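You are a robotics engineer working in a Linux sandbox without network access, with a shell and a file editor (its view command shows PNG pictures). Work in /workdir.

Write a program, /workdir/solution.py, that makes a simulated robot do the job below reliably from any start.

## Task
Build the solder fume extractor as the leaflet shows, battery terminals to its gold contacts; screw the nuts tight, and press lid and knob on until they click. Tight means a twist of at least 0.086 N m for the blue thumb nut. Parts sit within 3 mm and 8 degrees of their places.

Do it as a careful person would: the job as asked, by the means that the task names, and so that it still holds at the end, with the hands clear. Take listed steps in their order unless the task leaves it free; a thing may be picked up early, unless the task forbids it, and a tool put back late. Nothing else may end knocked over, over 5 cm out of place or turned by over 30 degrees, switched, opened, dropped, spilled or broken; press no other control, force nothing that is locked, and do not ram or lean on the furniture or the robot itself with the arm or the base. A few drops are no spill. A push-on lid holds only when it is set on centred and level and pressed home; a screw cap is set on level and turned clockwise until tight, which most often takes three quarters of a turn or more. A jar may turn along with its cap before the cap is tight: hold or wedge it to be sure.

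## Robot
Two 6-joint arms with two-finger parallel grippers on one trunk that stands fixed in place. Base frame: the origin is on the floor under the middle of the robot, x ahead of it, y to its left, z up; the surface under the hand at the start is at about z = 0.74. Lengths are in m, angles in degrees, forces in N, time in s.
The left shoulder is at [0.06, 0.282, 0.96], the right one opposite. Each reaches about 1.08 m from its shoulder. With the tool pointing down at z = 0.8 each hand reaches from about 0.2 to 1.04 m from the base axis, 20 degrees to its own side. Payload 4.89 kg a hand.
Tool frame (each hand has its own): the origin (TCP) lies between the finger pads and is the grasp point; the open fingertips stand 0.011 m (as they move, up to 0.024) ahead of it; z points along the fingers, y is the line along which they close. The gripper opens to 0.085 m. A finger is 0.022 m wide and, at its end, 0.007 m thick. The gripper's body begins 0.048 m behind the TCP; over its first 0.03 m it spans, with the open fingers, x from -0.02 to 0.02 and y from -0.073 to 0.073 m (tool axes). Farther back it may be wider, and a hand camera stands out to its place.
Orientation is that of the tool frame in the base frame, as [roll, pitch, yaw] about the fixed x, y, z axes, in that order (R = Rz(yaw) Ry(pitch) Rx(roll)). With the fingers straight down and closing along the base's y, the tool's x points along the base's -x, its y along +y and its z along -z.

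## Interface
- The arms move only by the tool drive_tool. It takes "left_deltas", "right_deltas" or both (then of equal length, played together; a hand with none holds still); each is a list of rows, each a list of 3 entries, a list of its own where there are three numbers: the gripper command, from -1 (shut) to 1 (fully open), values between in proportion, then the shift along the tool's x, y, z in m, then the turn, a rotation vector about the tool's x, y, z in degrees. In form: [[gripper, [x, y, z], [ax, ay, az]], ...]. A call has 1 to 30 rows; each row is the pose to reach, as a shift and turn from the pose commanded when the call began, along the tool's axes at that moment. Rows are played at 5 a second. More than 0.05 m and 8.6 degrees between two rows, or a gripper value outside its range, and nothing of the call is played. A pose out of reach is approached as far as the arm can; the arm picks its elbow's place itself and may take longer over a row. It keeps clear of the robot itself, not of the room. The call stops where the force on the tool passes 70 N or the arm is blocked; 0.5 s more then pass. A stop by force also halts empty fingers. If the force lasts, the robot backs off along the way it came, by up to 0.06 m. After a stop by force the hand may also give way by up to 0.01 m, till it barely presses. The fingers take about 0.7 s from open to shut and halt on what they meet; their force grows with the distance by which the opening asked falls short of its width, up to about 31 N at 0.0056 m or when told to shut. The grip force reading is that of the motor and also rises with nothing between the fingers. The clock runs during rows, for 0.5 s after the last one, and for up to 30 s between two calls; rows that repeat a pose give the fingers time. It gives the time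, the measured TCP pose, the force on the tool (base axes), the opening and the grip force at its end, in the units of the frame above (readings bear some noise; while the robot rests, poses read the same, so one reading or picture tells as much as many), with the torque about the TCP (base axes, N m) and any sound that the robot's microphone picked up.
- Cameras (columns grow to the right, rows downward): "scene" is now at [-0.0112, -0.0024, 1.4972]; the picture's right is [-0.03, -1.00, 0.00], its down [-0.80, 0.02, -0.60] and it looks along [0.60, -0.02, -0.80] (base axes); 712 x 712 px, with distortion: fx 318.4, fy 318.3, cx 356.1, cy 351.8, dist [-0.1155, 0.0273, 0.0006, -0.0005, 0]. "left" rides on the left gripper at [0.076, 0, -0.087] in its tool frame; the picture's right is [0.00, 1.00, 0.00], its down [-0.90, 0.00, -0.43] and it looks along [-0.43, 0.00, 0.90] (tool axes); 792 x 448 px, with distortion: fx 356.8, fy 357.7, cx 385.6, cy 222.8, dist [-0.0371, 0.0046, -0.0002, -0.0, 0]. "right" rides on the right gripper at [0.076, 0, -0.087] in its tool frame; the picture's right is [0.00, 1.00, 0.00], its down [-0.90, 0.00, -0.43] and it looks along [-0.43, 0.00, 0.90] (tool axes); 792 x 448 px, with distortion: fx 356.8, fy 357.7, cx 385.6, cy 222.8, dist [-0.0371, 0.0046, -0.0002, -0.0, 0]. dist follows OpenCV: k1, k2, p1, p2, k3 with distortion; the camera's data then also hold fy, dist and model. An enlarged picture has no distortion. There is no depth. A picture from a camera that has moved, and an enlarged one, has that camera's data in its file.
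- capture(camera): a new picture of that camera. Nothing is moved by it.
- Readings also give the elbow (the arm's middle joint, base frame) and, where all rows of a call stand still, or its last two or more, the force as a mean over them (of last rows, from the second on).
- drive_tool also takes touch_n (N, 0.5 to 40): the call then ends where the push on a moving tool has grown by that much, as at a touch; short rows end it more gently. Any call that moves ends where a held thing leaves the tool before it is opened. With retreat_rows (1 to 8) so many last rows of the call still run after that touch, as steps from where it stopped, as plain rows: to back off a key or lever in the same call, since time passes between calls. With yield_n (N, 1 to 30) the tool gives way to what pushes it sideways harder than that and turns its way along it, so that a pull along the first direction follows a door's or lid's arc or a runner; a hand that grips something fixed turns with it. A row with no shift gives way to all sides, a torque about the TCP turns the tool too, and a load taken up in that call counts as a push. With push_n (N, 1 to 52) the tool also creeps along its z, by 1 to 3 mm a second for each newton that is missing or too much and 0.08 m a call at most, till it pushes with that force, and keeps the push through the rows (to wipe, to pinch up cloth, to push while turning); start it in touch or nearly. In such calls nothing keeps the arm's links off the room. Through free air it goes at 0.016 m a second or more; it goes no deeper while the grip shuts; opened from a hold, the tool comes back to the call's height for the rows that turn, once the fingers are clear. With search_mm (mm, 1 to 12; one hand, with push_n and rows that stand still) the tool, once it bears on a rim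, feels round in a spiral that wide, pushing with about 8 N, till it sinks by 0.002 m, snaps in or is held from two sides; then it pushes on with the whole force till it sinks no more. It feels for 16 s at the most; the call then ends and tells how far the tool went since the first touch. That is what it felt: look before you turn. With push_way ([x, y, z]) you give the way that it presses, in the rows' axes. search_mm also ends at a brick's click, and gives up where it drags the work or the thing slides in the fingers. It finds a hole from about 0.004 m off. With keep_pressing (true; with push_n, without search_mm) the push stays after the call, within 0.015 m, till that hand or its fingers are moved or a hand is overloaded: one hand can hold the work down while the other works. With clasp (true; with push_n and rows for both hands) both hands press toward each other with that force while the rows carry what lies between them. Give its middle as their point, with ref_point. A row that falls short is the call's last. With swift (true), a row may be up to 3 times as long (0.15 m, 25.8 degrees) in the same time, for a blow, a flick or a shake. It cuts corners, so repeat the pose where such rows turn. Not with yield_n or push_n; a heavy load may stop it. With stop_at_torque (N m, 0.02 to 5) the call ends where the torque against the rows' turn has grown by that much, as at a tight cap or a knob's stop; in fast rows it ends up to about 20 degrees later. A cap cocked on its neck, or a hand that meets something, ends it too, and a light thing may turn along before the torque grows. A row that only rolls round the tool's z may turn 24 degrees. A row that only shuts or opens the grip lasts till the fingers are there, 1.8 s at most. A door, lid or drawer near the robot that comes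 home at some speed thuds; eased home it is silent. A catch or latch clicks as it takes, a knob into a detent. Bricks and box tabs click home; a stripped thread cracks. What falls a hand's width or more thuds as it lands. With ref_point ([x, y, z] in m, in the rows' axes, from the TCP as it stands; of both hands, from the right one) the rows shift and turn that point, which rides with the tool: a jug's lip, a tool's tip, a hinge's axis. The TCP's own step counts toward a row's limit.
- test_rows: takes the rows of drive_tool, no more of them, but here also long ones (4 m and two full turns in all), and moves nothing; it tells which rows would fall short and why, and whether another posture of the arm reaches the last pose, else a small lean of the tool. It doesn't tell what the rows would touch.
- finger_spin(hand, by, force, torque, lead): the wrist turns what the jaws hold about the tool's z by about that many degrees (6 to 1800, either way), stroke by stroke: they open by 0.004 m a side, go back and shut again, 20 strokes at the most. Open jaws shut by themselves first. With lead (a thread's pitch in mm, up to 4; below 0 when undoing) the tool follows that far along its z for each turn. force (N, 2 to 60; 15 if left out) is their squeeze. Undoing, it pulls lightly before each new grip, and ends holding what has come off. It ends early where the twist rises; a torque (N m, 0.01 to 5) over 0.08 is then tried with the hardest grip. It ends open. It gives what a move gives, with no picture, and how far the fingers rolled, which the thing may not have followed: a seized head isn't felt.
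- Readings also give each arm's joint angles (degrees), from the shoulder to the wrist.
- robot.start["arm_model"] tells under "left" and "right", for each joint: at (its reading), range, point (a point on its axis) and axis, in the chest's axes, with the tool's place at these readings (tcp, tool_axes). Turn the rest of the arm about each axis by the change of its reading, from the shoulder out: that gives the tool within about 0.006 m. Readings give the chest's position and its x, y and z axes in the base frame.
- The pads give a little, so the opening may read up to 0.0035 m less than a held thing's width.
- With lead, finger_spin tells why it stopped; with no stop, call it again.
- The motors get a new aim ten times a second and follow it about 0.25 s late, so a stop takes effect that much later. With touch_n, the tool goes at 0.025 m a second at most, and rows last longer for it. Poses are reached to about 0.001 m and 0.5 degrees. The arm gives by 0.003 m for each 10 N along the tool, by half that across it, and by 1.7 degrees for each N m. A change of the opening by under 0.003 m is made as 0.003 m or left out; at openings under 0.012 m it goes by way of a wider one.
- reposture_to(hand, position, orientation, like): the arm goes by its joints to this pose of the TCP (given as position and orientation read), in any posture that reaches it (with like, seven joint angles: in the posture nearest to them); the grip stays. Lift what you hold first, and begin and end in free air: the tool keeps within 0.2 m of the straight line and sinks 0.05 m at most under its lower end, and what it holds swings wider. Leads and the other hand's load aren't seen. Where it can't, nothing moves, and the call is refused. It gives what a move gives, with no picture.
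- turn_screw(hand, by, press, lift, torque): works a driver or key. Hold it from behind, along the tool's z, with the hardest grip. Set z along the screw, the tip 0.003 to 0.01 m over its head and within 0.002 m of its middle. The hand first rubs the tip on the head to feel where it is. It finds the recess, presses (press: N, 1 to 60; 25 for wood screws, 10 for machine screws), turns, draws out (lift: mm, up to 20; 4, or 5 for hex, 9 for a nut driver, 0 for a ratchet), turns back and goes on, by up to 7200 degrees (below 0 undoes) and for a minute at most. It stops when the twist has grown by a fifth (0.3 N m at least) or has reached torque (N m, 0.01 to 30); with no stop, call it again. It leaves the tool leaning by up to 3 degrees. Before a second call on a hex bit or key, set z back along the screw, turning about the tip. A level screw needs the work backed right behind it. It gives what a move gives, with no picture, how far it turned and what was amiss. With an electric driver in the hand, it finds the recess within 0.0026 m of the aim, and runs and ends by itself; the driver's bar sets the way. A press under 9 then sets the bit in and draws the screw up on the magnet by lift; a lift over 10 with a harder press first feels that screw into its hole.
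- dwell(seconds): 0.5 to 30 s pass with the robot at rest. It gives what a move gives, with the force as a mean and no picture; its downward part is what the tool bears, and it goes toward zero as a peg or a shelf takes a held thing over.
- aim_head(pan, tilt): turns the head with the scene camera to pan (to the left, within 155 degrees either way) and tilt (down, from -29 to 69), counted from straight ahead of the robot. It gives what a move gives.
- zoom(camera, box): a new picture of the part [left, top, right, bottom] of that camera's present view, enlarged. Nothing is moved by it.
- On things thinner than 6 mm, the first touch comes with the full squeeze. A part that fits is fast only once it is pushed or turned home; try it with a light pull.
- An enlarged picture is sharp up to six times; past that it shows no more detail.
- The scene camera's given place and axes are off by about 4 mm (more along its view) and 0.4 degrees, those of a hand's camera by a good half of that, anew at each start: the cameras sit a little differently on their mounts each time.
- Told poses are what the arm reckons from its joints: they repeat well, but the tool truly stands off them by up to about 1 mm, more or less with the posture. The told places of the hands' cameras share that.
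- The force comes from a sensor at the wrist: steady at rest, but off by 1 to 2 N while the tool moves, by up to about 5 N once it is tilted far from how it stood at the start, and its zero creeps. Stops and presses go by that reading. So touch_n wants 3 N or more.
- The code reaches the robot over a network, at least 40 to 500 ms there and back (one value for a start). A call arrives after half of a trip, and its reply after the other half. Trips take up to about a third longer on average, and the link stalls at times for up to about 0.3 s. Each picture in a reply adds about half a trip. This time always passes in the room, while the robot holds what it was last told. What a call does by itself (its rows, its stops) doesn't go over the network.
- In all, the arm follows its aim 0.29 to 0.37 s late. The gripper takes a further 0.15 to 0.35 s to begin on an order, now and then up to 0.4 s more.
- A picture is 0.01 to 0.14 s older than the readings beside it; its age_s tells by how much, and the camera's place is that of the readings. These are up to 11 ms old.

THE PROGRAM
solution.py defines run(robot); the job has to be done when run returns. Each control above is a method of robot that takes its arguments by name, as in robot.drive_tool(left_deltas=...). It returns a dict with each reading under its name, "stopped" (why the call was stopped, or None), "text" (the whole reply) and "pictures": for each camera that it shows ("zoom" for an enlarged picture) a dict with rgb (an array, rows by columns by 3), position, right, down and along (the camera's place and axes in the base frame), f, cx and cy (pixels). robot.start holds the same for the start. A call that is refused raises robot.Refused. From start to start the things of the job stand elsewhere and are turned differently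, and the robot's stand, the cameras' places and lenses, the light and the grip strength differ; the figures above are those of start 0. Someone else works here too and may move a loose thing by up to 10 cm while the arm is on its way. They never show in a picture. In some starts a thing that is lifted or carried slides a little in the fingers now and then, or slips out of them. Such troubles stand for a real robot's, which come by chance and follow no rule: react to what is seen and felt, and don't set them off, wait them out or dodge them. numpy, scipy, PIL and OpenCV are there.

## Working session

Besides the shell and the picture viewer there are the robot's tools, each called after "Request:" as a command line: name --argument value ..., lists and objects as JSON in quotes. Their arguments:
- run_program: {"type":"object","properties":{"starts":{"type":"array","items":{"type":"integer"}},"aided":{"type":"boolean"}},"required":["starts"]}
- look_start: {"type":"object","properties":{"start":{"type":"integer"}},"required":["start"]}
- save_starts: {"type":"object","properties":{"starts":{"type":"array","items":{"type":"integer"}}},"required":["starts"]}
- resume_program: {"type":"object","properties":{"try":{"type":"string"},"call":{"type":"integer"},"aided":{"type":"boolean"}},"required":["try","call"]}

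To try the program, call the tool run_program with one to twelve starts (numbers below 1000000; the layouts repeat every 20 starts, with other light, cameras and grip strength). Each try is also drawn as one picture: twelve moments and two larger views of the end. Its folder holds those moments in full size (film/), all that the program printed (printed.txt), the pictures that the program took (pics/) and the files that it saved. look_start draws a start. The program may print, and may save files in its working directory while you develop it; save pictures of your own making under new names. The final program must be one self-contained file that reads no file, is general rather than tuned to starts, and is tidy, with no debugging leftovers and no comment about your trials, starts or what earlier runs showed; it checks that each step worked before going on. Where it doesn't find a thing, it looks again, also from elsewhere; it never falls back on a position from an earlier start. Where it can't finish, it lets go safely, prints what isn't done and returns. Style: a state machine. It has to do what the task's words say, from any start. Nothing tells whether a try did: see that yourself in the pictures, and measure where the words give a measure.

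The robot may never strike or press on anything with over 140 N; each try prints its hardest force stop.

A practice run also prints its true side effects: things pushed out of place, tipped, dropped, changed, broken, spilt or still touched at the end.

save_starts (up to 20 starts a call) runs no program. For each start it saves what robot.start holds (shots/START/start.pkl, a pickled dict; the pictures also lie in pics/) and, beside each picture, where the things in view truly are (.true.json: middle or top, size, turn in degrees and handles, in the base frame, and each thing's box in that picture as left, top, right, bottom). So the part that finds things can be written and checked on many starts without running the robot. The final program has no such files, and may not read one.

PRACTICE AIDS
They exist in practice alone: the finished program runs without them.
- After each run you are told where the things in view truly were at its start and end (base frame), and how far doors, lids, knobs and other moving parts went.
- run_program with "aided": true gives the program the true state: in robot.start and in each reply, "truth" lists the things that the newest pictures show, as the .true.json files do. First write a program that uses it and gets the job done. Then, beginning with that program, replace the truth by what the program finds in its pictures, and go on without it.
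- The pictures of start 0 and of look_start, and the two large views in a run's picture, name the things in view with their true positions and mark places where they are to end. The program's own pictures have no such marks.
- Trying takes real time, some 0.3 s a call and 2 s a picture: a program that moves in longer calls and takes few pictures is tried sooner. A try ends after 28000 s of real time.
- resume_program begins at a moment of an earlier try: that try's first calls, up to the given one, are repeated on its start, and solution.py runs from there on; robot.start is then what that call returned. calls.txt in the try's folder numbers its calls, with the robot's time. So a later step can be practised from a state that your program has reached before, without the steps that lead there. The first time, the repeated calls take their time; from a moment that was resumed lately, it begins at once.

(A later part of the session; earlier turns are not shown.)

```bash
cd /workdir; ls; ls dev; cmp solution.py dev/final_v6.py && echo same; wc -l solution.py dev/src/*
```

```text
dev
pics
runs
shots
solution.py
start0
b4.txt
build.py
bx.py
drops.py
e1.py
e10.py
e11.py
e12.py
e13.py
e14.py
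e15.py
e16.py
e2.py
e3.py
e4.py
e5.py
e6.py
e7.py
e8.py
e9.py
ed.py
env.py
fall.py
final_v6.py
frozen
g1.py
g2.py
g3.py
g4.py
g5.py
g6.py
kin.py
kin2.py
lib0.py
m1.py
m2.py
measure.py
mont.py
mount0L.pkl
mount0left.pkl
mount0right.pkl
pics.py
src
src_v0
src_v1
src_v2
src_v3
src_v4
src_v5
src_v6
sumdrop.py
sumlog.py
t_b1.py
t_b2.py
t_b3.py
t_b4.py
t_base.py
t_d0.py
t_f1.py
t_f2.py
t_f3.py
t_f4.py
t_f5.py
t_f6.py
t_f7.py
t_g1.py
t_g2.py
t_g3.py
t_h1.py
t_h2.py
t_h3.py
t_h4.py
t_l0.py
t_m1.py
t_m2.py
t_p1.py
t_p2.py
t_s1.py
t_t1.py
t_t2.py
t_u1.py
t_u2.py
tri.py
v
wall.py
same
  1732 solution.py
   270 dev/src/a_geom.py
   371 dev/src/b_view.py
   168 dev/src/c_parts.py
   223 dev/src/d_hand.py
   700 dev/src/e_job.py
   109 dev/src/e_proto.py
    68 dev/src/x_drop.py
    31 dev/src/x_gather.py
    37 dev/src/x_ins.py
    30 dev/src/x_slip.py
   124 dev/src/z_spy.py
  3863 total
```

```bash
cd /workdir/dev; cat src/a_geom.py src/b_view.py
```

```text
"""Builds the solder fume extractor, step by step as its leaflet shows.

Every part is known by a small model of its edges. The head camera finds the
parts, the hand cameras measure them before each grasp and again in the
fingers, and the wrist's force sensor tells when they are seated.

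The job is a state machine (class Job). After a survey, each part goes through

    approach > measure > grasp > carry > align > insert > (press) > release > verify

and verify sends for screw or tamp until the part is home. A setback leads to
recover; a part that has fallen goes through seek > reclaim > pick_up > set_down.
"""
from collections import Counter
from dataclasses import dataclass
from itertools import product

import cv2
import numpy as np
from scipy.ndimage import map_coordinates
from scipy.optimize import least_squares
from scipy.spatial.transform import Rotation
from scipy.stats import siegelslopes

MM = 0.001
TABLE = 0.74
UP = np.array([0.0, 0.0, 1.0])


# ------------------------------------------------------------------ poses

def pose(position=(0, 0, 0), axes=None):
    out = np.eye(4)
    out[:3, 3] = position
    if axes is not None:
        out[:3, :3] = axes
    return out


def turn(vector):
    """The axes after a turn by a rotation vector in degrees."""
    return Rotation.from_rotvec(vector, degrees=True).as_matrix()


def turn_of(axes):
    return Rotation.from_matrix(axes).as_rotvec(degrees=True)


def level(position, yaw=0.0):
    return pose(position, turn([0, 0, yaw]))


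def downward(position, yaw):
    """The tool pointing down; at yaw 0 its camera is on the robot's side."""
    return pose(position, turn([0, 0, yaw]) @ np.diag([-1.0, 1.0, -1.0]))


def shifted(frame, by):
    return pose(frame[:3, 3] + by, frame[:3, :3])


def turned(frame, vector, pivot):
    """A pose turned by a rotation vector in base axes, about a point given in its own frame."""
    axes = turn(vector) @ frame[:3, :3]
    return pose(apply(frame, pivot) - axes @ pivot, axes)


def apply(frame, points):
    return np.asarray(points, float) @ frame[:3, :3].T + frame[:3, 3]


def inverse(frame):
    return pose(-frame[:3, :3].T @ frame[:3, 3], frame[:3, :3].T)


def yaw_of(frame):
    """The heading of a level part or of a tool that points down."""
    return np.degrees(np.arctan2(-frame[0, 1], frame[1, 1]))


def tilt_of(frame):
    return np.degrees(np.arccos(np.clip(frame[2, 2], -1, 1)))


def wrap(angle, period=360.0):
    return (angle + period / 2) % period - period / 2


def gap(a, b):
    """The level distance between two poses."""
    return float(np.linalg.norm(a[:2, 3] - b[:2, 3]))


def unit(vectors):
    return vectors / (np.linalg.norm(vectors, axis=-1, keepdims=True) + 1e-12)


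def around(place, half_x, half_y, low, high):
    """The corners of a box, given in mm in a thing's frame."""
    corners = [[x, y, z] for x in (-half_x, half_x) for y in (-half_y, half_y) for z in (low, high)]
    return apply(place, MM * np.array(corners))


# ----------------------------------------------------------------- shapes

def outline(half_x, half_y, radius, spacing):
    """Points round a rectangle with rounded corners, and their outward normals."""
    def shares(count):
        return (np.arange(count) + 0.5) / max(count, 1)

    points, normals = [], []
    for quarter in range(4):
        a, b = (half_x, half_y) if quarter % 2 == 0 else (half_y, half_x)
        side = a + 1j * (b - radius) * (2 * shares(int(2 * (b - radius) / spacing + 0.73)) - 1)
        bends = max(2, int(1.57 * radius / spacing + 0.73)) if radius > 0.7 else 0
        bend = np.exp(0.5j * np.pi * shares(bends))
        points += [1j ** quarter * side, 1j ** quarter * (a - radius + 1j * (b - radius) + radius * bend)]
        normals += [1j ** quarter * np.ones(len(side)), 1j ** quarter * bend]
    return [np.column_stack([z.real, z.imag]) for z in map(np.concatenate, (points, normals))]


class Shape:
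    """A thing's edges and solid cores. Sizes are given in mm and kept in m."""

    def __init__(self, spacing=2.0):
        self.spacing = spacing
        self.rims = np.zeros((0, 14))
        self.posts = []
        self.cores = []
        self.patches = []

    def body(self, half_x, half_y, radius, profile, at=(0, 0), foot=True, bevels=False):
        """A profile of (inset, height) pairs, from the foot up, swept round an outline."""
        steps = unit(np.diff(np.array(profile, float), axis=0))
        faces = np.vstack([[-1, 0], steps, [1, 0]])
        for k, (inset, height) in enumerate(profile):
            if k == 0 and not foot:
                continue
            before, after = faces[k], faces[k + 1]
            hollow = before[0] * after[1] - before[1] * after[0] > 0.01
            crease = bevels or before @ after < 0.5
            self._rim(half_x - inset, half_y - inset, max(radius - inset, 0), height, at,
                      before, after, crease, hollow)
        for (inset, low), (next_inset, high) in zip(profile, profile[1:]):
            if high - low > 2.5:
                inset = (inset + next_inset) / 2
                self.posts.append(MM * np.array(
                    [*at, half_x - inset, half_y - inset, max(radius - inset, 0), low, high]))
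        return self

    def round(self, radius, profile, **options):
        return self.body(radius, radius, radius, profile, **options)

    def mark(self, half_x, half_y, radius, height, at=(0, 0)):
        """The border of a hole or label in a level face; at height 0, in the underside."""
        face = [1 if height > 0 else -1, 0]
        self._rim(half_x, half_y, radius, height, at, face, face, True, False)
        return self

    def disc(self, radius, height, at=(0, 0)):
        return self.mark(radius, radius, radius, height, at)

    def line(self, start, end, height):
        """A straight border in a level face."""
        start, end = np.array(start, float), np.array(end, float)
        count = int(np.linalg.norm(end - start) / self.spacing + 0.73)
        rest = [height * MM, *unit(end - start), 0, *UP, *UP, True, False]
        rim = [[*(start + (end - start) * (k + 0.5) / count) * MM, *rest] for k in range(count)]
        self.rims = np.vstack([self.rims, rim])
        return self

    def core(self, half_x, half_y, radius, low, high, at=(0, 0)):
        """A solid that hides what lies behind it."""
        self.cores.append(MM * np.array([*at, half_x, half_y, radius, low, high]))
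        return self

    def patch(self, colour, half_x, half_y, height, at=(0, 0)):
        """A level area with a colour of its own."""
        spots = [[at[0] + i * half_x, at[1] + j * half_y, height] for i in (-1, 0, 1) for j in (-1, 0, 1)]
        self.patches.append((colour, MM * np.array(spots)))
        return self

    def cover(self, other, at, with_edges):
        """Takes in a thing that sits on this one."""
        x, y, z = np.multiply(at, MM)
        self.cores += [core + [x, y, 0, 0, 0, z, z] for core in other.cores]
        if with_edges:
            self.posts += [post + [x, y, 0, 0, 0, z, z] for post in other.posts]
            self.rims = np.vstack([self.rims, other.rims + [x, y, z, *[0] * 11]])

    def middle(self):
        x, y, *_, low, high = self.cores[0]
        return np.array([x, y, (low + high) / 2])

    def extent(self):
        """How far it reaches out from its own upright axis."""
        return np.linalg.norm(self.rims[:, :2], axis=1).max()

    def skin(self):
        """Points all over the first core."""
        x, y, half_x, half_y, radius, low, high = self.cores[0] / MM
        spacing = (half_x + half_y) / 5
        rings = [(outline(half_x, half_y, radius, spacing)[0], low + share * (high - low))
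                 for share in (0.25, 0.75)]
        rings += [(share * outline(half_x, half_y, radius, spacing / share)[0], height)
                  for share in (0.45, 0.85) for height in (low, high)]
        return MM * np.vstack([np.column_stack([ring + (x, y), np.full(len(ring), z)]) for ring, z in rings])

    def inset(self, points, core=0):
        """How far each point, in the shape's frame, lies within the side walls of a core."""
        x, y, half_x, half_y, radius, *_ = self.cores[core]
        over = np.abs(points[:, :2] - [x, y]) - [half_x - radius, half_y - radius]
        return radius - np.linalg.norm(np.maximum(over, 0), axis=1) - np.minimum(over.max(1), 0)

    def distance(self, points):
        """How far each point, in the shape's frame, lies outside the cores."""
        return np.min([np.max([-self.inset(points, k), low - points[:, 2], points[:, 2] - high], axis=0)
                       for k, (*_, low, high) in enumerate(self.cores)], axis=0)

    def _rim(self, half_x, half_y, radius, height, at, before, after, crease, hollow):
        points, normals = outline(half_x, half_y, radius, self.spacing)
        ones = np.ones((len(points), 1))
        rim = [(points + at) * MM, height * MM * ones, normals[:, ::-1] * [-1, 1], 0 * ones,
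               normals * before[1], before[0] * ones, normals * after[1], after[0] * ones,
               crease * ones, hollow * ones]
        self.rims = np.vstack([self.rims, np.hstack(rim)])

    def edges(self, eye):
        """Points and tangents of the edges that face an eye, all in the shape's frame."""
        sight = unit(eye - self.rims[:, :3])
        facing = np.array([(self.rims[:, k:k + 3] * sight).sum(1) for k in (6, 9)])
        first, second = facing > 0.02
        crease, hollow = self.rims[:, 12] > 0, self.rims[:, 13] > 0
        shown = (first & second & crease) | ((first != second) & ~hollow)
        shown &= facing.max(0) > 0.15
        points, tangents = [self.rims[shown, :3]], [self.rims[shown, 3:6]]
        for x, y, half_x, half_y, radius, low, high in self.posts:
            count = int((high - low) / (self.spacing * MM) + 0.73)
            heights = low + (high - low) * (np.arange(count) + 0.5) / count
            corners = np.array([[x + i * (half_x - radius), y + j * (half_y - radius)]
                                for i in (-1, 1) for j in (-1, 1)])
            away = corners - eye[:2]
            distance = np.linalg.norm(away, axis=1)
            if distance.min() < radius + MM:
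                continue
            ahead = np.arctan2(y - eye[1], x - eye[0])
            for side in (-1, 1):
                bearing = np.arctan2(away[:, 1], away[:, 0]) + side * np.arcsin(radius / distance)
                k = np.argmax(side * wrap(bearing - ahead, 2 * np.pi))
                spot = corners[k] + side * radius * np.array([-np.sin(bearing[k]), np.cos(bearing[k])])
                points.append(np.column_stack([np.tile(spot, (count, 1)), heights]))
                tangents.append(np.tile(UP, (count, 1)))
        return np.vstack(points), np.vstack(tangents)

    def hides(self, points, eye, margin):
        """Which of the points lie behind a core, grown by the margin, as seen from the eye."""
        hidden = np.zeros(len(points), bool)
        starts, rays = points.T, (eye - points).T + 1e-9
        for x, y, half_x, half_y, radius, low, high in self.cores:
            near = (np.array([[x - half_x], [y - half_y], [low]]) - margin - starts) / rays
            far = (np.array([[x + half_x], [y + half_y], [high]]) + margin - starts) / rays
            enter, leave = np.minimum(near, far).max(0).clip(0, 1), np.maximum(near, far).min(0).clip(0, 1)
            met = np.flatnonzero(leave > enter)
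            share = enter[met] + (leave - enter)[met] * np.linspace(0, 1, 9)[:, None]
            over_x = np.abs(starts[0, met] + share * rays[0, met] - x) - half_x + radius
            over_y = np.abs(starts[1, met] + share * rays[1, met] - y) - half_y + radius
            hidden[met] |= np.hypot(over_x.clip(0), over_y.clip(0)).min(0) <= max(radius + margin, 0)
        return hidden


# ----------------------------------------------------------------- vision

# Ranges of hue (degrees), saturation, and brightness relative to the picture's median.
COLOURS = {
    "black": ((0, 360), (0, 0.5), (0, 0.66)),
    "grey": ((0, 360), (0, 0.33), (0.55, 1.7)),
    "white": ((0, 360), (0, 0.28), (1.22, 99)),
    "pale": ((0, 360), (0, 0.28), (0.7, 99)),
    "brass": ((32, 55), (0.45, 1), (0.4, 99)),
    "orange": ((12, 38), (0.5, 1), (0, 99)),
    "yellow": ((36, 70), (0.3, 1), (0.9, 99)),
    "green": ((110, 170), (0.22, 1), (0, 99)),
    "blue": ((205, 232), (0.52, 1), (0, 99)),
}


class View:
    """An enlarged picture, the camera's pose, and the things that may be in the way."""

    def __init__(self, picture, mount_error=None, blockers=()):
        axes = np.column_stack([picture["right"], picture["down"], picture["along"]])
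        self.told = pose(picture["position"], Rotation.from_matrix(axes).as_matrix())
        self.camera = self.told if mount_error is None else self.told @ mount_error
        self.focal = float(picture["f"])
        self.centre = np.array([picture["cx"], picture["cy"]], float)
        self.rgb = np.asarray(picture["rgb"])[..., :3]
        self.size = np.array(self.rgb.shape[1::-1])
        self.tones = cv2.GaussianBlur(self.rgb.astype(np.float32), (0, 0), 1.0) + 25
        self.blockers = list(blockers)
        self._fields, self._paints = {}, {}

    def project(self, points):
        local = apply(inverse(self.camera), points)
        return self.focal * local[..., :2] / np.maximum(local[..., 2:], 0.01) + self.centre

    def scale(self, point):
        """Pixels per metre at a point."""
        return self.focal / max(apply(inverse(self.camera), point)[2], 0.01)

    def deeper(self, place, rise):
        """A pose moved along the line of sight till it is so many mm higher."""
        sight = place[:3, 3] - self.camera[:3, 3]
        return shifted(place, sight / sight[2] * rise * MM)

    def inside(self, pixels, border=0):
        return ((pixels >= border) & (pixels <= self.size - 1 - border)).all(-1)

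    def pick(self, image, pixels):
        spot = np.clip(np.rint(pixels), 0, self.size - 1).astype(np.int32)
        return image[spot[..., 1], spot[..., 0]]

    def blocked(self, points):
        hidden = np.zeros(len(points), bool)
        for shape, place in self.blockers:
            back = inverse(place)
            hidden |= shape.hides(apply(back, points), apply(back, self.camera[:3, 3]), 0.8 * MM)
        return hidden

    def edges(self, shape, place):
        """The points of a shape's edges that show here, and their tangents."""
        eye = apply(inverse(place), self.camera[:3, 3])
        local, tangents = shape.edges(eye)
        points = apply(place, local)
        shown = self.inside(self.project(points), 3) & ~shape.hides(local, eye, -0.4 * MM)
        shown &= ~self.blocked(points)
        return points[shown], tangents[shown] @ place[:3, :3].T

    def normals(self, points, tangents):
        along = unit(self.project(points + MM * tangents) - self.project(points))
        return along[..., ::-1] * [-1, 1]

    def field(self, blur):
        """Edge strength and direction (as a doubled angle), spread over so many pixels."""
< truncated lines 344-358 >
...np.float32)
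            for channel, (low, high) in zip((hue, saturation, value / np.median(value)), COLOURS[colour]):
                mask *= (channel >= low) & (channel <= high)
            self._paints[colour] = mask
        return self._paints[colour]

    def offsets(self, pixels, normals, reach):
        """How far along each normal the best edge lies, in pixels, and how strong it is."""
        steps = np.arange(-np.ceil(reach) - 2, np.ceil(reach) + 2.1, 0.5)
        beside = normals[:, ::-1] * [-1, 1]
        spots = (pixels[:, None, None] + steps[:, None, None] * normals[:, None, None]
                 + np.array([-2.0, 0.0, 2.0])[:, None] * beside[:, None, None])
        profile = np.stack([map_coordinates(self.tones[..., c], [spots[..., 1], spots[..., 0]],
                                            order=1, mode="nearest").mean(2) for c in range(3)], -1)
        profile /= profile.mean(1, keepdims=True)
        slope = np.linalg.norm(profile[:, 3:] - profile[:, :-3], axis=2) / 1.5
        places = (steps[3:] + steps[:-3]) / 2
        peak = (slope[:, 1:-1] >= slope[:, :-2]) & (slope[:, 1:-1] >= slope[:, 2:])
        merit = peak * np.sqrt(slope[:, 1:-1]) * np.exp(-(places[1:-1] / reach) ** 2)
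        rows, best = np.arange(len(pixels)), merit.argmax(1) + 1
        left, top, right = slope[rows, best - 1], slope[rows, best], slope[rows, best + 1]
        fine = np.clip(0.5 * (left - right) / np.minimum(left - 2 * top + right, -1e-9), -1, 1)
        return places[best] + 0.5 * fine, top * (merit.max(1) > 0)


def edge_equations(view, shape, place, reach):
    """Linear equations that draw a shape's edges on to those of a picture.

    Gives the derivatives by the shape's pose, the misses in metres, their
    weights, and the share of the edges that already fit.
    """
    points, tangents = view.edges(shape, place)
    if len(points) < 8:
        return np.zeros((0, 6)), np.zeros(0), np.zeros(0), 0.0
    normals = view.normals(points, tangents)
    scale = view.scale(points.mean(0))
    reach = max(reach * scale, 2.0)
    misses, strength = view.offsets(view.project(points), normals, reach)
    local = apply(inverse(view.camera), points)
    slope = np.column_stack([normals, -(normals * local[:, :2]).sum(1) / local[:, 2]])
    slope = (slope * view.focal / local[:, 2:] / scale) @ view.camera[:3, :3].T
    rows = np.hstack([slope, np.cross(points - place[:3, 3], slope)])
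    weights = strength ** 2 / (strength ** 2 + 0.03 ** 2) / (1 + (misses / (0.4 * reach)) ** 2) ** 2
    fitting = (strength > 0.012) & (np.abs(misses) < max(0.35 * MM * scale, 1.2))
    return rows, misses / scale, weights, float(fitting.mean())


def nudged(frame, step):
    """A pose after a small shift and turn (radians) in base axes."""
    return pose(frame[:3, 3] + step[:3], turn(np.degrees(step[3:])) @ frame[:3, :3])


def refine(views, shape, place, freedom, reach=1.5 * MM):
    """Fits a pose to the edges in the views; gives it and the share of edges that fit.

    freedom holds how far the pose may well be off: x, y, z in mm and turns in degrees.
    """
    spread = np.array([*np.multiply(freedom[:3], MM), *np.radians(freedom[3:])]) + 1e-9
    moved, share = np.zeros(6), 0.0
    for fraction in (1, 1, 0.7, 0.5, 0.35, 0.35, 0.3):
        normal, target, shares = np.diag(spread ** -2.0), -moved / spread ** 2, []
        for view in views:
            rows, misses, weights, fitting = edge_equations(
                view, shape, place, max(reach * fraction, 0.45 * MM))
            weights = weights * 60 / max(len(weights), 60) / (0.15 * MM) ** 2
            normal += rows.T @ (rows * weights[:, None])
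            target += rows.T @ (misses * weights)
            shares.append(fitting)
        step = np.linalg.solve(normal, target)
        place, moved, share = nudged(place, step), moved + step, float(np.mean(shares))
    return place, share


def edge_scores(view, points, tangents, shifts, reach):
    """How well the edge points lie within reach of edges of the picture after each of the shifts."""
    field = view.field(reach * view.scale(points.mean(0) + shifts.mean(0)))
    normals = view.normals(points + shifts.mean(0), tangents)
    doubled = np.column_stack([normals[:, 0] ** 2 - normals[:, 1] ** 2, 2 * normals.prod(1)])
    scores = []
    for block in np.array_split(shifts, len(shifts) // 2000 + 1):
        pixels = view.project(block[:, None] + points)
        scores.append(((view.pick(field, pixels) * doubled).sum(2) * view.inside(pixels)).mean(1))
    return np.concatenate(scores)


def grid(step, *reaches):
    """Shifts along x, y and z, a step apart, out to the reaches."""
    axes = [np.arange(-int(r / step), int(r / step) + 1) * step for r in reaches]
    return np.stack(np.meshgrid(*axes, indexing="ij"), -1).reshape(-1, 3)


def ranked(views, shape, place, shifts, turns, reach, count, apart):
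    """The few best of a pose's shifted and turned copies, as (score, pose).

    Turns are rotation vectors. Copies that look less than `apart` (m) from a better one are left out.
    """
    scores = np.zeros((len(turns), len(shifts)))
    for (k, vector), view in product(enumerate(turns), views):
        points, tangents = view.edges(shape, turned(place, vector, shape.middle()))
        few = slice(None, None, len(points) // 150 + 1)
        scores[k] += -1 if len(points) < 8 else edge_scores(view, points[few], tangents[few], shifts, reach)
    spots = views[0].project(place[:3, 3] + shifts) / views[0].scale(place[:3, 3])
    best = []
    while not best or (len(best) < count and scores.max() > 0):
        k, j = np.unravel_index(scores.argmax(), scores.shape)
        best.append((scores[k, j], shifted(turned(place, turns[k], shape.middle()), shifts[j])))
        alike = np.abs(wrap(np.linalg.norm(turns - turns[k], axis=1))) < 25
        scores[np.ix_(alike, np.linalg.norm(spots - spots[j], axis=1) < apart)] = -1.0
    return best


def best_of(fits, guess=None):
    """The best of some fits. With a guess, those that are higher, lower or tilted count for less."""
    def merit(fit):
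        if guess is None:
            return fit[1]
        off = inverse(guess) @ fit[0]
        return fit[1] - min(0.015 * abs(off[2, 3]) / MM, 0.08) - 0.006 * tilt_of(off)

    return max(fits, key=merit)


def locate(view, shape, guess, reach, swing, freedom):
    """Finds a thing within a reach (m) and a swing (degrees) of a guess; gives pose and fit."""
    step = max(reach / 14, 0.5 * MM, 0.8 / view.scale(guess[:3, 3]))
    turns = grid(np.degrees(1.5 * step / shape.extent()), 0, 0, swing)
    starts = ranked([view], shape, guess, grid(step, reach, reach, 0), turns, step, 3, 1.6 * step)
    return best_of(refine([view], shape, start, freedom, max(1.5 * step, 1.2 * MM)) for _, start in starts)


def likeness(view, shape, colour, place):
    """From 0 to 1: how far a thing at this pose is in sight, has its colours, and ends there."""
    eye = apply(inverse(place), view.camera[:3, 3])

    def in_sight(local, slant=0.0):
        for side in {-slant, slant}:
            local = local[~shape.hides(local, eye + UP * side * np.linalg.norm(eye), -0.4 * MM)]
        points = apply(place, local)
        return points, view.inside(view.project(points)) & ~view.blocked(points)

    def painted(local, paint, slant=0.0):
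        points, seen = in_sight(local, slant)
        return view.pick(view.paint(paint), view.project(points[seen])).mean() if seen.sum() > 4 else None

    points, seen = in_sight(shape.edges(eye)[0])
    fill = painted(shape.skin(), colour)
    if fill is None or seen.sum() < 8:
        return 0.0
    hull = cv2.convexHull(view.project(points[seen]).astype(np.float32))[:, 0]
    halo = np.linspace(hull, np.roll(hull, 1, axis=0), 5, endpoint=False).reshape(-1, 2)
    halo += unit(halo - hull.mean(0)) * 4 * MM * view.scale(place[:3, 3])
    spill = view.pick(view.paint(colour), halo).mean() - {"grey": 1.0, "black": 0.6}.get(colour, 0.05)
    patches = [painted(local, paint, 0.25) for paint, local in shape.patches]
    return float(min(1, seen.mean() / 0.8) * min(1, fill / 0.42) * np.clip(1 - 1.5 * spill, 0, 1)
                 * min([1.0] + [0.4 + share for share in patches if share is not None]))


def search(view, part, centres, cell, count):
    """The likeliest poses of a part in square cells of the table, as (merit, pose), best first."""
    shape, hits = part.shape, []
    step = max(2.2 * MM, shape.extent() / 18)
    turns = grid(np.degrees(2 * step / shape.extent()), 0, 0, part.symmetry / 2)
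    radius, height = 0.9 * shape.cores[0][2:4].min(), 0.8 * shape.cores[0][6]
    ring = np.array([[radius * np.cos(a), radius * np.sin(a), height] for a in np.arange(12) * np.pi / 6])
    for centre in centres:
        spots = centre + grid(step, cell / 2, cell / 2, 0)
        spots = spots[view.inside(view.project(spots), 10) & ~view.blocked(spots + UP * height)]
        spots = spots[view.pick(view.paint(part.colour), view.project(spots[:, None] + ring)).mean(1) > 0.4]
        if len(spots):
            middle = spots.mean(0)
            for score, place in ranked([view], shape, pose(middle), spots - middle, turns, step, 5, 14 * MM):
                hits.append((score * likeness(view, shape, part.colour, place), place))
    finds = []
    swing = 4 if part.symmetry else 0
    for _, start in sorted(hits, key=lambda hit: -hit[0])[:count + 4]:
        place, share = locate(view, shape, start, 1.2 * step, swing, (3, 3, 1, 0, 0, swing))
        finds.append((share * likeness(view, shape, part.colour, place), place))
    return sorted(finds, key=lambda find: -find[0])


def attitudes(tilt, symmetry):
    """Rotation vectors, 15 degrees apart, for the ways in which a part can lie at this tilt."""
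    count = int(23.9 * np.sin(np.radians(tilt))) + 1
    angles = [(360 * k / count, tilt, spin) for k in range(count)
              for spin in range(0, min(symmetry, 180) or 1, 15)]
    return Rotation.from_euler("ZYZ", angles, degrees=True).as_rotvec(degrees=True)


def flips(shape, place):
    """A pose, and the three in which the shape is turned half round about an axis of its own."""
    return [turned(place, place[:3, :3] @ vector, shape.middle()) for vector in 180 * np.eye(4, 3, -1)]


def contrast(view, shape, place, inset=-1.0):
    """How sharply the picture shows those edges that lie further than the inset within the side walls.

    Gives their share of all edges, and a score that is 0 on a plain ground and about 1 on clear edges.
    """
    points, tangents = view.edges(shape, place)
    within = shape.inset(apply(inverse(place), points)) > inset
    if not within.any():
        return 0.0, 0.0
    return within.mean(), edge_scores(view, points[within], tangents[within], np.zeros((1, 3)), 0)[0]


def search_fallen(views, part, spots, step, tilts, hunch=UP):
    """The likeliest pose of a part that lies any way up about one of the spots, and its merit.

    Where the pictures leave it open, its top is taken to face the way of the hunch.
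    """
    shape, size = part.shape, part.shape.cores[0][2:4].min()
    for view in views:
        near = view.project(spots[:, None] + grid(0.45 * size, size, size, 0))
        spots = spots[(view.pick(view.paint(part.colour), near).mean(1) > 0.25)
                      & view.inside(view.project(spots), 10) & ~view.blocked(spots)]
    if not len(spots):
        return None, 0.0

    def looks(place):
        skin = apply(place, shape.skin())
        room = np.min([thing.distance(apply(inverse(at), skin)) for thing, at in views[0].blockers], axis=0)
        sunk = (room < -2 * MM).mean()
        return max(0, 1 - 3 * sunk) * np.mean([likeness(view, shape, part.colour, place) for view in views])

    hits, finds, middle = [], [], spots.mean(0)
    for tilt in tilts:
        for _, start in ranked(views, shape, pose(middle - shape.middle()), spots - middle,
                               attitudes(tilt, part.symmetry), step, 3, 2 * step):
            place, share = refine(views, shape, start, (3, 3, 3, 8, 8, 8), 1.5 * step)
            hits.append((share * max(map(looks, flips(shape, place))), place))
    for _, hit in sorted(hits, key=lambda hit: -hit[0])[:4]:
        for start in flips(shape, hit):
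            place, share = refine(views, shape, start, (3, 3, 3, 5, 5, 5))
            marks = [contrast(view, shape, place, 1.2 * MM) for view in views]
            telltale = np.mean([2 * portion * (score - 0.25) for portion, score in marks])
            finds.append(((share + telltale + 0.02 * hunch @ place[:3, 2]) * looks(place), share, place))
    _, share, place = max(finds, key=lambda find: find[0])
    return place, min(share, np.mean([contrast(view, shape, place)[1] for view in views])) * looks(place)


def find_leaflet(views):
    """The pose of the standing leaflet's front foot, from its broad white margins; or None."""
    spots = grid(2.5 * MM, 0.2, 0.6, 0) + [0.82, -0.05, TABLE]
    white = np.zeros(len(spots), bool)
    for view in views:
        pixels = view.project(spots)
        white |= view.inside(pixels) & (view.pick(view.paint("white"), pixels) > 0)
    spots = spots.reshape(len(np.unique(spots[:, 0])), -1, 3)
    white = white.reshape(spots.shape[:2]).astype(np.uint8)
    paper = cv2.morphologyEx(white, cv2.MORPH_OPEN, np.ones((1, 25)))
    foot = np.array([spots[column.argmax(), k] for k, column in enumerate(paper.T) if column.any()])
    if len(foot) < 60:
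        return None
    foot = foot[np.abs(foot[:, 0] - np.median(foot[:, 0])) < 0.03]
    slope, offset = siegelslopes(foot[:, 0], foot[:, 1])
    middle = (foot[:, 1].min() + foot[:, 1].max()) / 2
    return level([offset + slope * middle, middle, TABLE], -np.degrees(np.arctan(slope)))


def calibrate(sightings):
    """How a camera sits on its mount, from where it saw one resting thing from several sides.

    A sighting is a view and the thing's pose as fitted freely in that view alone.
    Gives the camera's pose relative to the told one, and the largest miss left, in m.
    """
    marks = MM * np.array([[x, y, z] for x in (-70, -15, 70) for y in (-35, 35) for z in (22, 60)])
    pixels = [view.project(apply(place, marks)) for view, place in sightings]
    first = sightings[0][1]

    def mount(guess):
        return pose(guess[:3] * MM, turn(guess[3:6]))

    def misses(guess):
        place = level([*(first[:2, 3] + guess[6:8] * MM), TABLE], yaw_of(first) + guess[8])
        out = []
        for (view, _), seen in zip(sightings, pixels):
            local = apply(inverse(view.told @ mount(guess)) @ place, marks)
            out.append((local[:, :2] - (seen - view.centre) / view.focal * local[:, 2:]).ravel() / MM)
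        return np.concatenate(out + [0.2 * guess[:6] / [3, 3, 3, 0.3, 0.3, 0.3]])

    best = least_squares(misses, np.zeros(9), loss="soft_l1", f_scale=0.2)
    return mount(best.x), float(np.abs(best.fun[:-6]).max()) * MM
```

```bash
cd /workdir/dev; sed -n 1,360p src/e_job.py
```

```text
# ---------------------------------------------------------------- the job

TRAY_FLOOR = TABLE + 4 * MM
LIKELY = 0.5            # the merit from which a find is believed
SURE = 0.72             # the share of fitting edges from which a close look is trusted
FAIR = 0.62             # the same for the base or the held part, which can't be far off
SEATED = 0.8            # and for a part on its seat, among the base's own edges
FAINT = 0.3             # the merit from which a fallen part is suspected
CELL = 0.12             # the table is searched in squares of this size
LEDGES = [(45, 0, DECK), (STACK_X, 0, DECK), (STACK_X, 0, 50), (STACK_X, 0, 80)]    # to fall on, on the base
BOUNDS = 0.44           # the hands work within this much to either side of the base, clear of any wall
PATIENCE = 8            # setbacks that one step may have


class Job:
    """The state machine. Each state is a method that returns the next one."""

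    def __init__(self, robot):
        self.robot = robot
        self.sounds = []
        self.hands = [Hand(robot, "left", self.sounds), Hand(robot, "right", self.sounds)]
        self.hand = self.hands[0]
        self.todo = list(STEPS)
        self.assembly = Part("base", base_shape(), "black", DECK, 92, 360)
        self.rigid = base_shape()   # the same, with the edges of the parts that are fixed on it
        self.base = None            # the base's pose
        self.base_lost = True       # whether that pose has to be found anew
        self.leaflet = []           # its shape and pose, once it is found
        self.loose = []             # (part, pose) of the parts that lie about
        self.at = None              # the pose in which the present part last rested
        self.held = None            # its pose in the tool's frame while it is held
        self.goal = None            # the tool's pose for the grasp
        self.rest = None            # the part's axes, should it have to be set down on the table
        self.twist = 0.0            # how the part is to be turned on its seat
        self.begin_step()

    def begin_step(self):
        self.fallen = False         # whether the part may lie any way up
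        self.placed = False         # whether the part has been let go on its seat
        self.home = False           # whether it has clicked or become tight
        self.setbacks = 0
        self.misses = 0             # tries in a row at which it didn't go on
        self.fixings = 0            # tries at screwing or pressing it home
        self.rightings = 0          # tries at setting it upright
        self.rolled = 0.0           # degrees by which it has been screwed on
        self.failed_grasps = []
        self.mirages = []           # places where a closer look showed no such part
        self.tray = []              # shape and pose of a tray beside the fallen part

    @property
    def step(self):
        return self.todo[0]

    @property
    def part(self):
        return self.step.part

    @property
    def seat(self):
        return self.base @ pose(np.multiply(self.step.seat, MM))

    def run(self):
        state = self.survey
        while state:
            try:
                state = state()
            except (Trouble, self.robot.Refused) as trouble:
                print(f"{self.part.name}: {trouble}" if self.todo else trouble)
                self.setbacks += 1
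                if self.setbacks > PATIENCE + 3:
                    break
                state = self.recover if self.todo and self.setbacks <= PATIENCE else self.finish
        print("Not done: " + ", ".join(step.part.name for step in self.todo) if self.todo
              else "The fume extractor is built.")

    # ---- finding things

    def head_sights(self):
        """Views of the table from the head camera, each with the middles of the cells that it shows."""
        for hand in sorted(self.hands, key=lambda hand: hand is not self.hand):
            hand.park()
        self.robot.aim_head(pan=0, tilt=50)
        lens = self.robot.capture(camera="scene")["pictures"]["scene"]
        strips = [level([0.62, y, TABLE]) for y in (0.31, 0.07, -0.17, -0.41)]
        views = [View(zoom(self.robot, "scene", View(lens).project(around(strip, 240, 200, 0, 20)), lens))
                 for strip in strips]
        foot = find_leaflet(views)
        self.leaflet = [] if foot is None else [(leaflet_shape(), foot)]
        cells = [[x * CELL, y * CELL, 0] for x in range(-2, 3) for y in (-0.5, 0.5)]
        return [(view, apply(strip, cells)) for view, strip in zip(views, strips)]

    def hand_sights(self, spot, yaw=0):
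        """The same from a hand's camera, of the table about a spot."""
        target = np.array([*spot[:2], TABLE])
        hand = self.reach_for(target)
        if hand.sign * target[1] < -0.2:
            return []
        hand.travel(self.vantage(target, yaw, 0.31))
        view = hand.look(around(level(target), 180, 180, 0, 20), self.load())
        return [(view, target + grid(CELL, 0.13, 0.13, 0))]

    def scouting(self):
        """Yields the hand cameras' sights of the table, from the base outward."""
        near = np.array([0.6, 0, TABLE]) if self.base is None else self.base[:3, 3]
        for x, y, yaw in [(0, 0, 0), (0, 0.24, 0), (0, -0.24, 0), (-0.15, 0.12, 0), (-0.15, -0.12, 0),
                          (0.04, 0.1, 80), (0.04, -0.1, -80), (0, 0.38, 0), (0, -0.38, 0)]:
            yield self.hand_sights(near + [x, y, 0], yaw)

    def survey(self):
        """Finds the base and the loose parts with the head camera."""
        sights = self.head_sights()
        self.loose = []
        self.take_stock(sights)
        return self.resume() or self.scout

    def scout(self):
        """Looks from close by for what the head camera missed; failing that, for a fallen part."""
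        for sights in self.scouting():
            self.take_stock(sights)
            if self.resume():
                return self.resume()
        expect(not self.base_lost, "the base isn't in sight")
        self.at, self.fallen = self.base, True
        return self.seek

    def take_stock(self, sights):
        """Adds what is still missing to the things known."""
        if self.base_lost:
            finds = []
            for view, cells in sights:
                view.blockers += self.leaflet
                finds += search(view, self.assembly, cells, CELL, 1)
            merit, place = max(finds, key=lambda find: find[0], default=(0, None))
            if merit < LIKELY:
                return
            self.base, self.base_lost = level([*place[:2, 3], TABLE], yaw_of(place)), False
        fetched = self.held is not None or self.placed or self.fallen
        wanted = Counter(step.part for step in (self.todo[1:] if fetched else self.todo))
        wanted.subtract(part for part, _ in self.loose)
        finds = []
        for view, cells in sights:
            view.blockers += [(self.assembly.shape, self.base), *self.leaflet]
            for part, count in (+wanted).items():
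                finds += [(merit, part, place) for merit, place
                          in search(view, part, cells + UP * (TRAY_FLOOR - TABLE), CELL, count)]
        for merit, part, place in sorted(finds, key=lambda find: -find[0]):
            if merit > LIKELY and wanted[part] > 0 and self.vacant(part, place):
                self.loose.append((part, place))
                wanted[part] -= 1

    def in_bounds(self, place):
        return abs(place[1, 3] - self.base[1, 3]) < BOUNDS

    def vacant(self, part, place):
        """Whether a find is in bounds, and neither on another known part nor where one was seen in error."""
        return (all(gap(place, at) > 0.3 * (part.width + other.width) * MM for other, at in self.loose)
                and all(gap(place, at) > 0.015 for at in self.mirages) and self.in_bounds(place))

    def resume(self):
        """The state to go on with if all that it needs has been found."""
        if self.base_lost:
            return None
        if self.held is not None:
            return self.set_down if self.fallen else self.carry
        if self.placed or self.fallen:
            return self.verify if self.placed else self.seek
        return self.approach if any(part is self.part for part, _ in self.loose) else None

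    def use(self, hand):
        """Makes this hand the working one."""
        if hand is not self.hand:
            self.hand.park()
        self.hand = hand
        return hand

    def reach_for(self, target):
        """Gets a hand ready to look at a target: the working one, unless the other is much nearer."""
        if self.held is None:
            if self.hand.sign * target[1] < -0.15:
                self.use(self.hands[0 if target[1] > 0 else 1])
            self.hand.set_opening(FULL_OPENING)
        return self.hand

    def vantage(self, target, yaw, distance):
        """A pose from which the hand's camera sees a target; further off if there is no room so near."""
        tools = [self.hand.viewpoint(target, yaw, distance + more) for more in (0, 0.04, 0.08, 0.12, 0.16)]
        return next((tool for tool in tools if self.clearance(tool, FULL_OPENING) > 0.008), tools[-1])

    def things(self, with_base=True):
        """Shapes and poses of all that is known on the table, but for the present part."""
        things = [(part.shape, place) for part, place in self.loose if place is not self.at]
        if with_base and self.base is not None:
            things.append((self.assembly.shape, self.base))
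        return things + self.leaflet + self.tray

    def load(self):
        """The part in the fingers, if any, as a thing in the camera's way."""
        return [] if self.held is None else [(self.part.shape, self.hand.pose @ self.held)]

    def see_base(self, reach=5 * MM, close_view=None):
        """Measures the base from where the hand is. Gives whether it is there."""
        view = self.hand.look(around(self.base, 95, 55, DECK, 70),
                              self.load() or [(self.part.shape, self.seat)])
        guess = level([*self.base[:2, 3], TABLE], yaw_of(self.base))
        place, share = locate(view, self.rigid, guess, reach, 4, (4, 4, 0.5, 0, 0, 3))
        self.base_lost = share < FAIR
        if not self.base_lost:
            views = [view] if close_view is None else [view, close_view]
            self.base, _ = refine(views, self.rigid, place, (0.5, 0.5, 0.3, 0, 0, 0.3), 0.8 * MM)
        return not self.base_lost

    def calibrate(self):
        """Learns how the hand's camera sits on its mount, from five looks at the base."""
        hand, sightings, freedom = self.hand, [], (5, 5, 5, 0.5, 0.5, 3)
        hand.set_opening(FULL_OPENING)
        for yaw, distance, aside in ((0, 0.29, 0.07), (75, 0.27, 0), (-75, 0.27, 0), (0, 0.29, -0.07),
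                                     (0, 0.24, 0)):
            hand.travel(hand.viewpoint(self.base[:3, 3] + [0, aside, 0.04], yaw, distance))
            view = hand.look(around(self.base, 105, 62, DECK, 50))
            place, share = best_of(locate(view, self.rigid, view.deeper(self.base, rise), 0.02, 4, freedom)
                                   for rise in (0, -4, 4))
            self.base_lost = share < FAIR
            expect(not self.base_lost, "the base isn't where it was")
            sightings.append((view, place))
            self.base = level([*place[:2, 3], TABLE], yaw_of(place))
        mount_error, miss = calibrate(sightings)
        expect(miss < 2.5 * MM, "the looks at the base disagree")
        hand.mount_error = mount_error
        return self.approach

    # ---- planning

    def clearance(self, tool, opening, with_base=True):
        """How near the hand comes to the things about it at this pose."""
        points = apply(tool, hand_points(opening))
        return min([1.0] + [shape.distance(apply(inverse(place), points)).min()
                            for shape, place in self.things(with_base)])

    def awkwardness(self, hand, tool, clearance):
        """A cost: least with the camera on the robot's side and with room about the hand."""
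        if not (hand.reaches(tool) and self.in_bounds(tool)):
            return 1000.0
        return abs(yaw_of(tool)) / 90 + max(0.0, 5 * MM - clearance) / MM

    def doubt(self, tool):
        """A cost for being like a grasp that has failed."""
        return 6 * sum(abs(tool[:3, 1] @ failed[:3, 1]) > 0.9 and gap(tool, failed) < 0.02
                       for failed in self.failed_grasps)

    def placement(self, hand, held):
        """The cost of the best way to turn the part on its seat, and that turn in degrees."""
        part, options = self.part, []
        first = 0 if part.symmetry else -yaw_of(inverse(held))
        for yaw in first + np.arange(0, 360, part.lanes):
            tool = self.seat @ level(0, yaw) @ inverse(held)
            room = self.clearance(tool, (part.width + 8) * MM, with_base=False)
            options.append((self.awkwardness(hand, tool, room), yaw))
        return min(options)

    def grasp_pose(self, yaw):
        part = self.part
        spot = apply(self.at, UP * part.tips * MM) + UP * finger_reach(part.width * MM)
        return downward(spot, yaw)

    def choose_grasp(self):
        """The hand, its heading and the fingers' opening that suit both picking and placing."""
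        part, options = self.part, []
        yaws = np.arange(-180, 180, 15)
        if part.symmetry:
            yaws = yaw_of(self.at) + np.arange(0, 360, min(part.symmetry, 180))
        for hand, yaw in product(self.hands, yaws):
            tool = self.grasp_pose(yaw)
            cost = self.placement(hand, inverse(tool) @ self.at)[0]
            cost += 3 * (hand.sign * (self.at[1, 3] - self.base[1, 3]) < 0) - (hand is self.hand)
            cost += self.doubt(tool)
            for slack, thrift in ((14, 0), (7, 1)):
                opening = (part.width + slack) * MM
                extra = self.awkwardness(hand, tool, self.clearance(tool, opening))
                options.append((cost + extra + thrift, hand, yaw, opening))
        return min(options, key=lambda option: option[0])[1:]

    # ---- fetching a part

    def approach(self):
        """Goes over the part and looks round for it: it may have been moved meanwhile."""
        part = self.part
        self.at = min((place for kind, place in self.loose if kind is part), key=lambda place: place[0, 3])
        hand = self.use(self.choose_grasp()[0])
        if hand.mount_error is None:
            return self.calibrate
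        hand.set_opening(FULL_OPENING)
        hand.travel(self.vantage(self.at[:3, 3], 0, 0.28))
        view = hand.look(around(level(self.at[:3, 3]), 125, 125, 0, 10),
                         [(self.assembly.shape, self.base), *self.leaflet])
        guess = self.forget()
        for cells, size in ((guess[None, :3, 3], 0.04), (guess[:3, 3] + grid(0.09, 0.1, 0.1, 0), 0.09)):
            for merit, place in search(view, part, cells, size, 1):
                if merit > LIKELY and self.vacant(part, place):
                    self.at = place
                    self.loose.append((part, place))
                    return self.measure
        self.mirages.append(guess)
        raise Trouble("it isn't where it was")

    def forget(self):
        """Strikes the part that is being fetched from the loose ones. Gives where it was."""
        self.loose = [(part, place) for part, place in self.loose if place is not self.at]
        return self.at

    def measure(self):
        """Measures the part from right above the grasp."""
        part = self.part
        hand, yaw, opening = self.choose_grasp()
        if self.use(hand).mount_error is None:
            return self.calibrate
        hand.set_opening(opening)
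        hand.travel(shifted(self.grasp_pose(yaw), UP * 0.045))
        view = hand.look(part.corners(self.at, 14), [(self.assembly.shape, self.base)])
        swing = 4 if part.symmetry else 0
        fits = [locate(view, part.shape, view.deeper(self.at, rise), 4 * MM, swing, (3, 3, 3, 0, 0, swing))
                for rise in (0, -4, 4)]
        place, share = best_of(fits, self.at)
        guess = self.forget()
        if share < SURE:
            self.mirages.append(guess)
            raise Trouble("a close look doesn't show it")
        self.at = place
        self.loose.append((part, place))
        self.goal = self.grasp_pose(yaw + (wrap(yaw_of(place) - yaw, 90) if part.symmetry else 0))
        return self.grasp

    def grasp(self):
        part = self.part
        self.rest = turn([0, 0, yaw_of(self.at) - yaw_of(self.goal)])
        self.take(self.goal, part.width * MM, (part.height - part.tips) * MM)
        return self.carry

    def take(self, goal, width, depth):
        """Feels the fingers down by the depth to the goal, grips the part and lifts it."""
        hand = self.hand
        hand.move(goal @ pose([0, 0, -depth - 8 * MM]))
        self.failed_grasps.append(goal)
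        hand.feel(goal, 3 * MM)
        expect(hand.pose[2, 3] < goal[2, 3] + 3 * MM, "a finger met something on the way down")
        hand.settle(goal, 0.6 * MM)
        hand.seize(width)
        expect(hand.holds(), "the fingers didn't close on it")
        self.failed_grasps.pop()
        self.held = inverse(hand.pose) @ self.forget()
        self.misses = 0
        self.sounds.clear()
        hand.move(shifted(hand.pose, UP * 0.03), stride=0.01)

    def check_hold(self):
        expect(self.hand.holds(), "it has left the fingers")

    def see_held(self):
        """Measures how the part sits in the fingers, where it may have slid. Gives the view, or None."""
        hand, part = self.hand, self.part
        self.check_hold()
```

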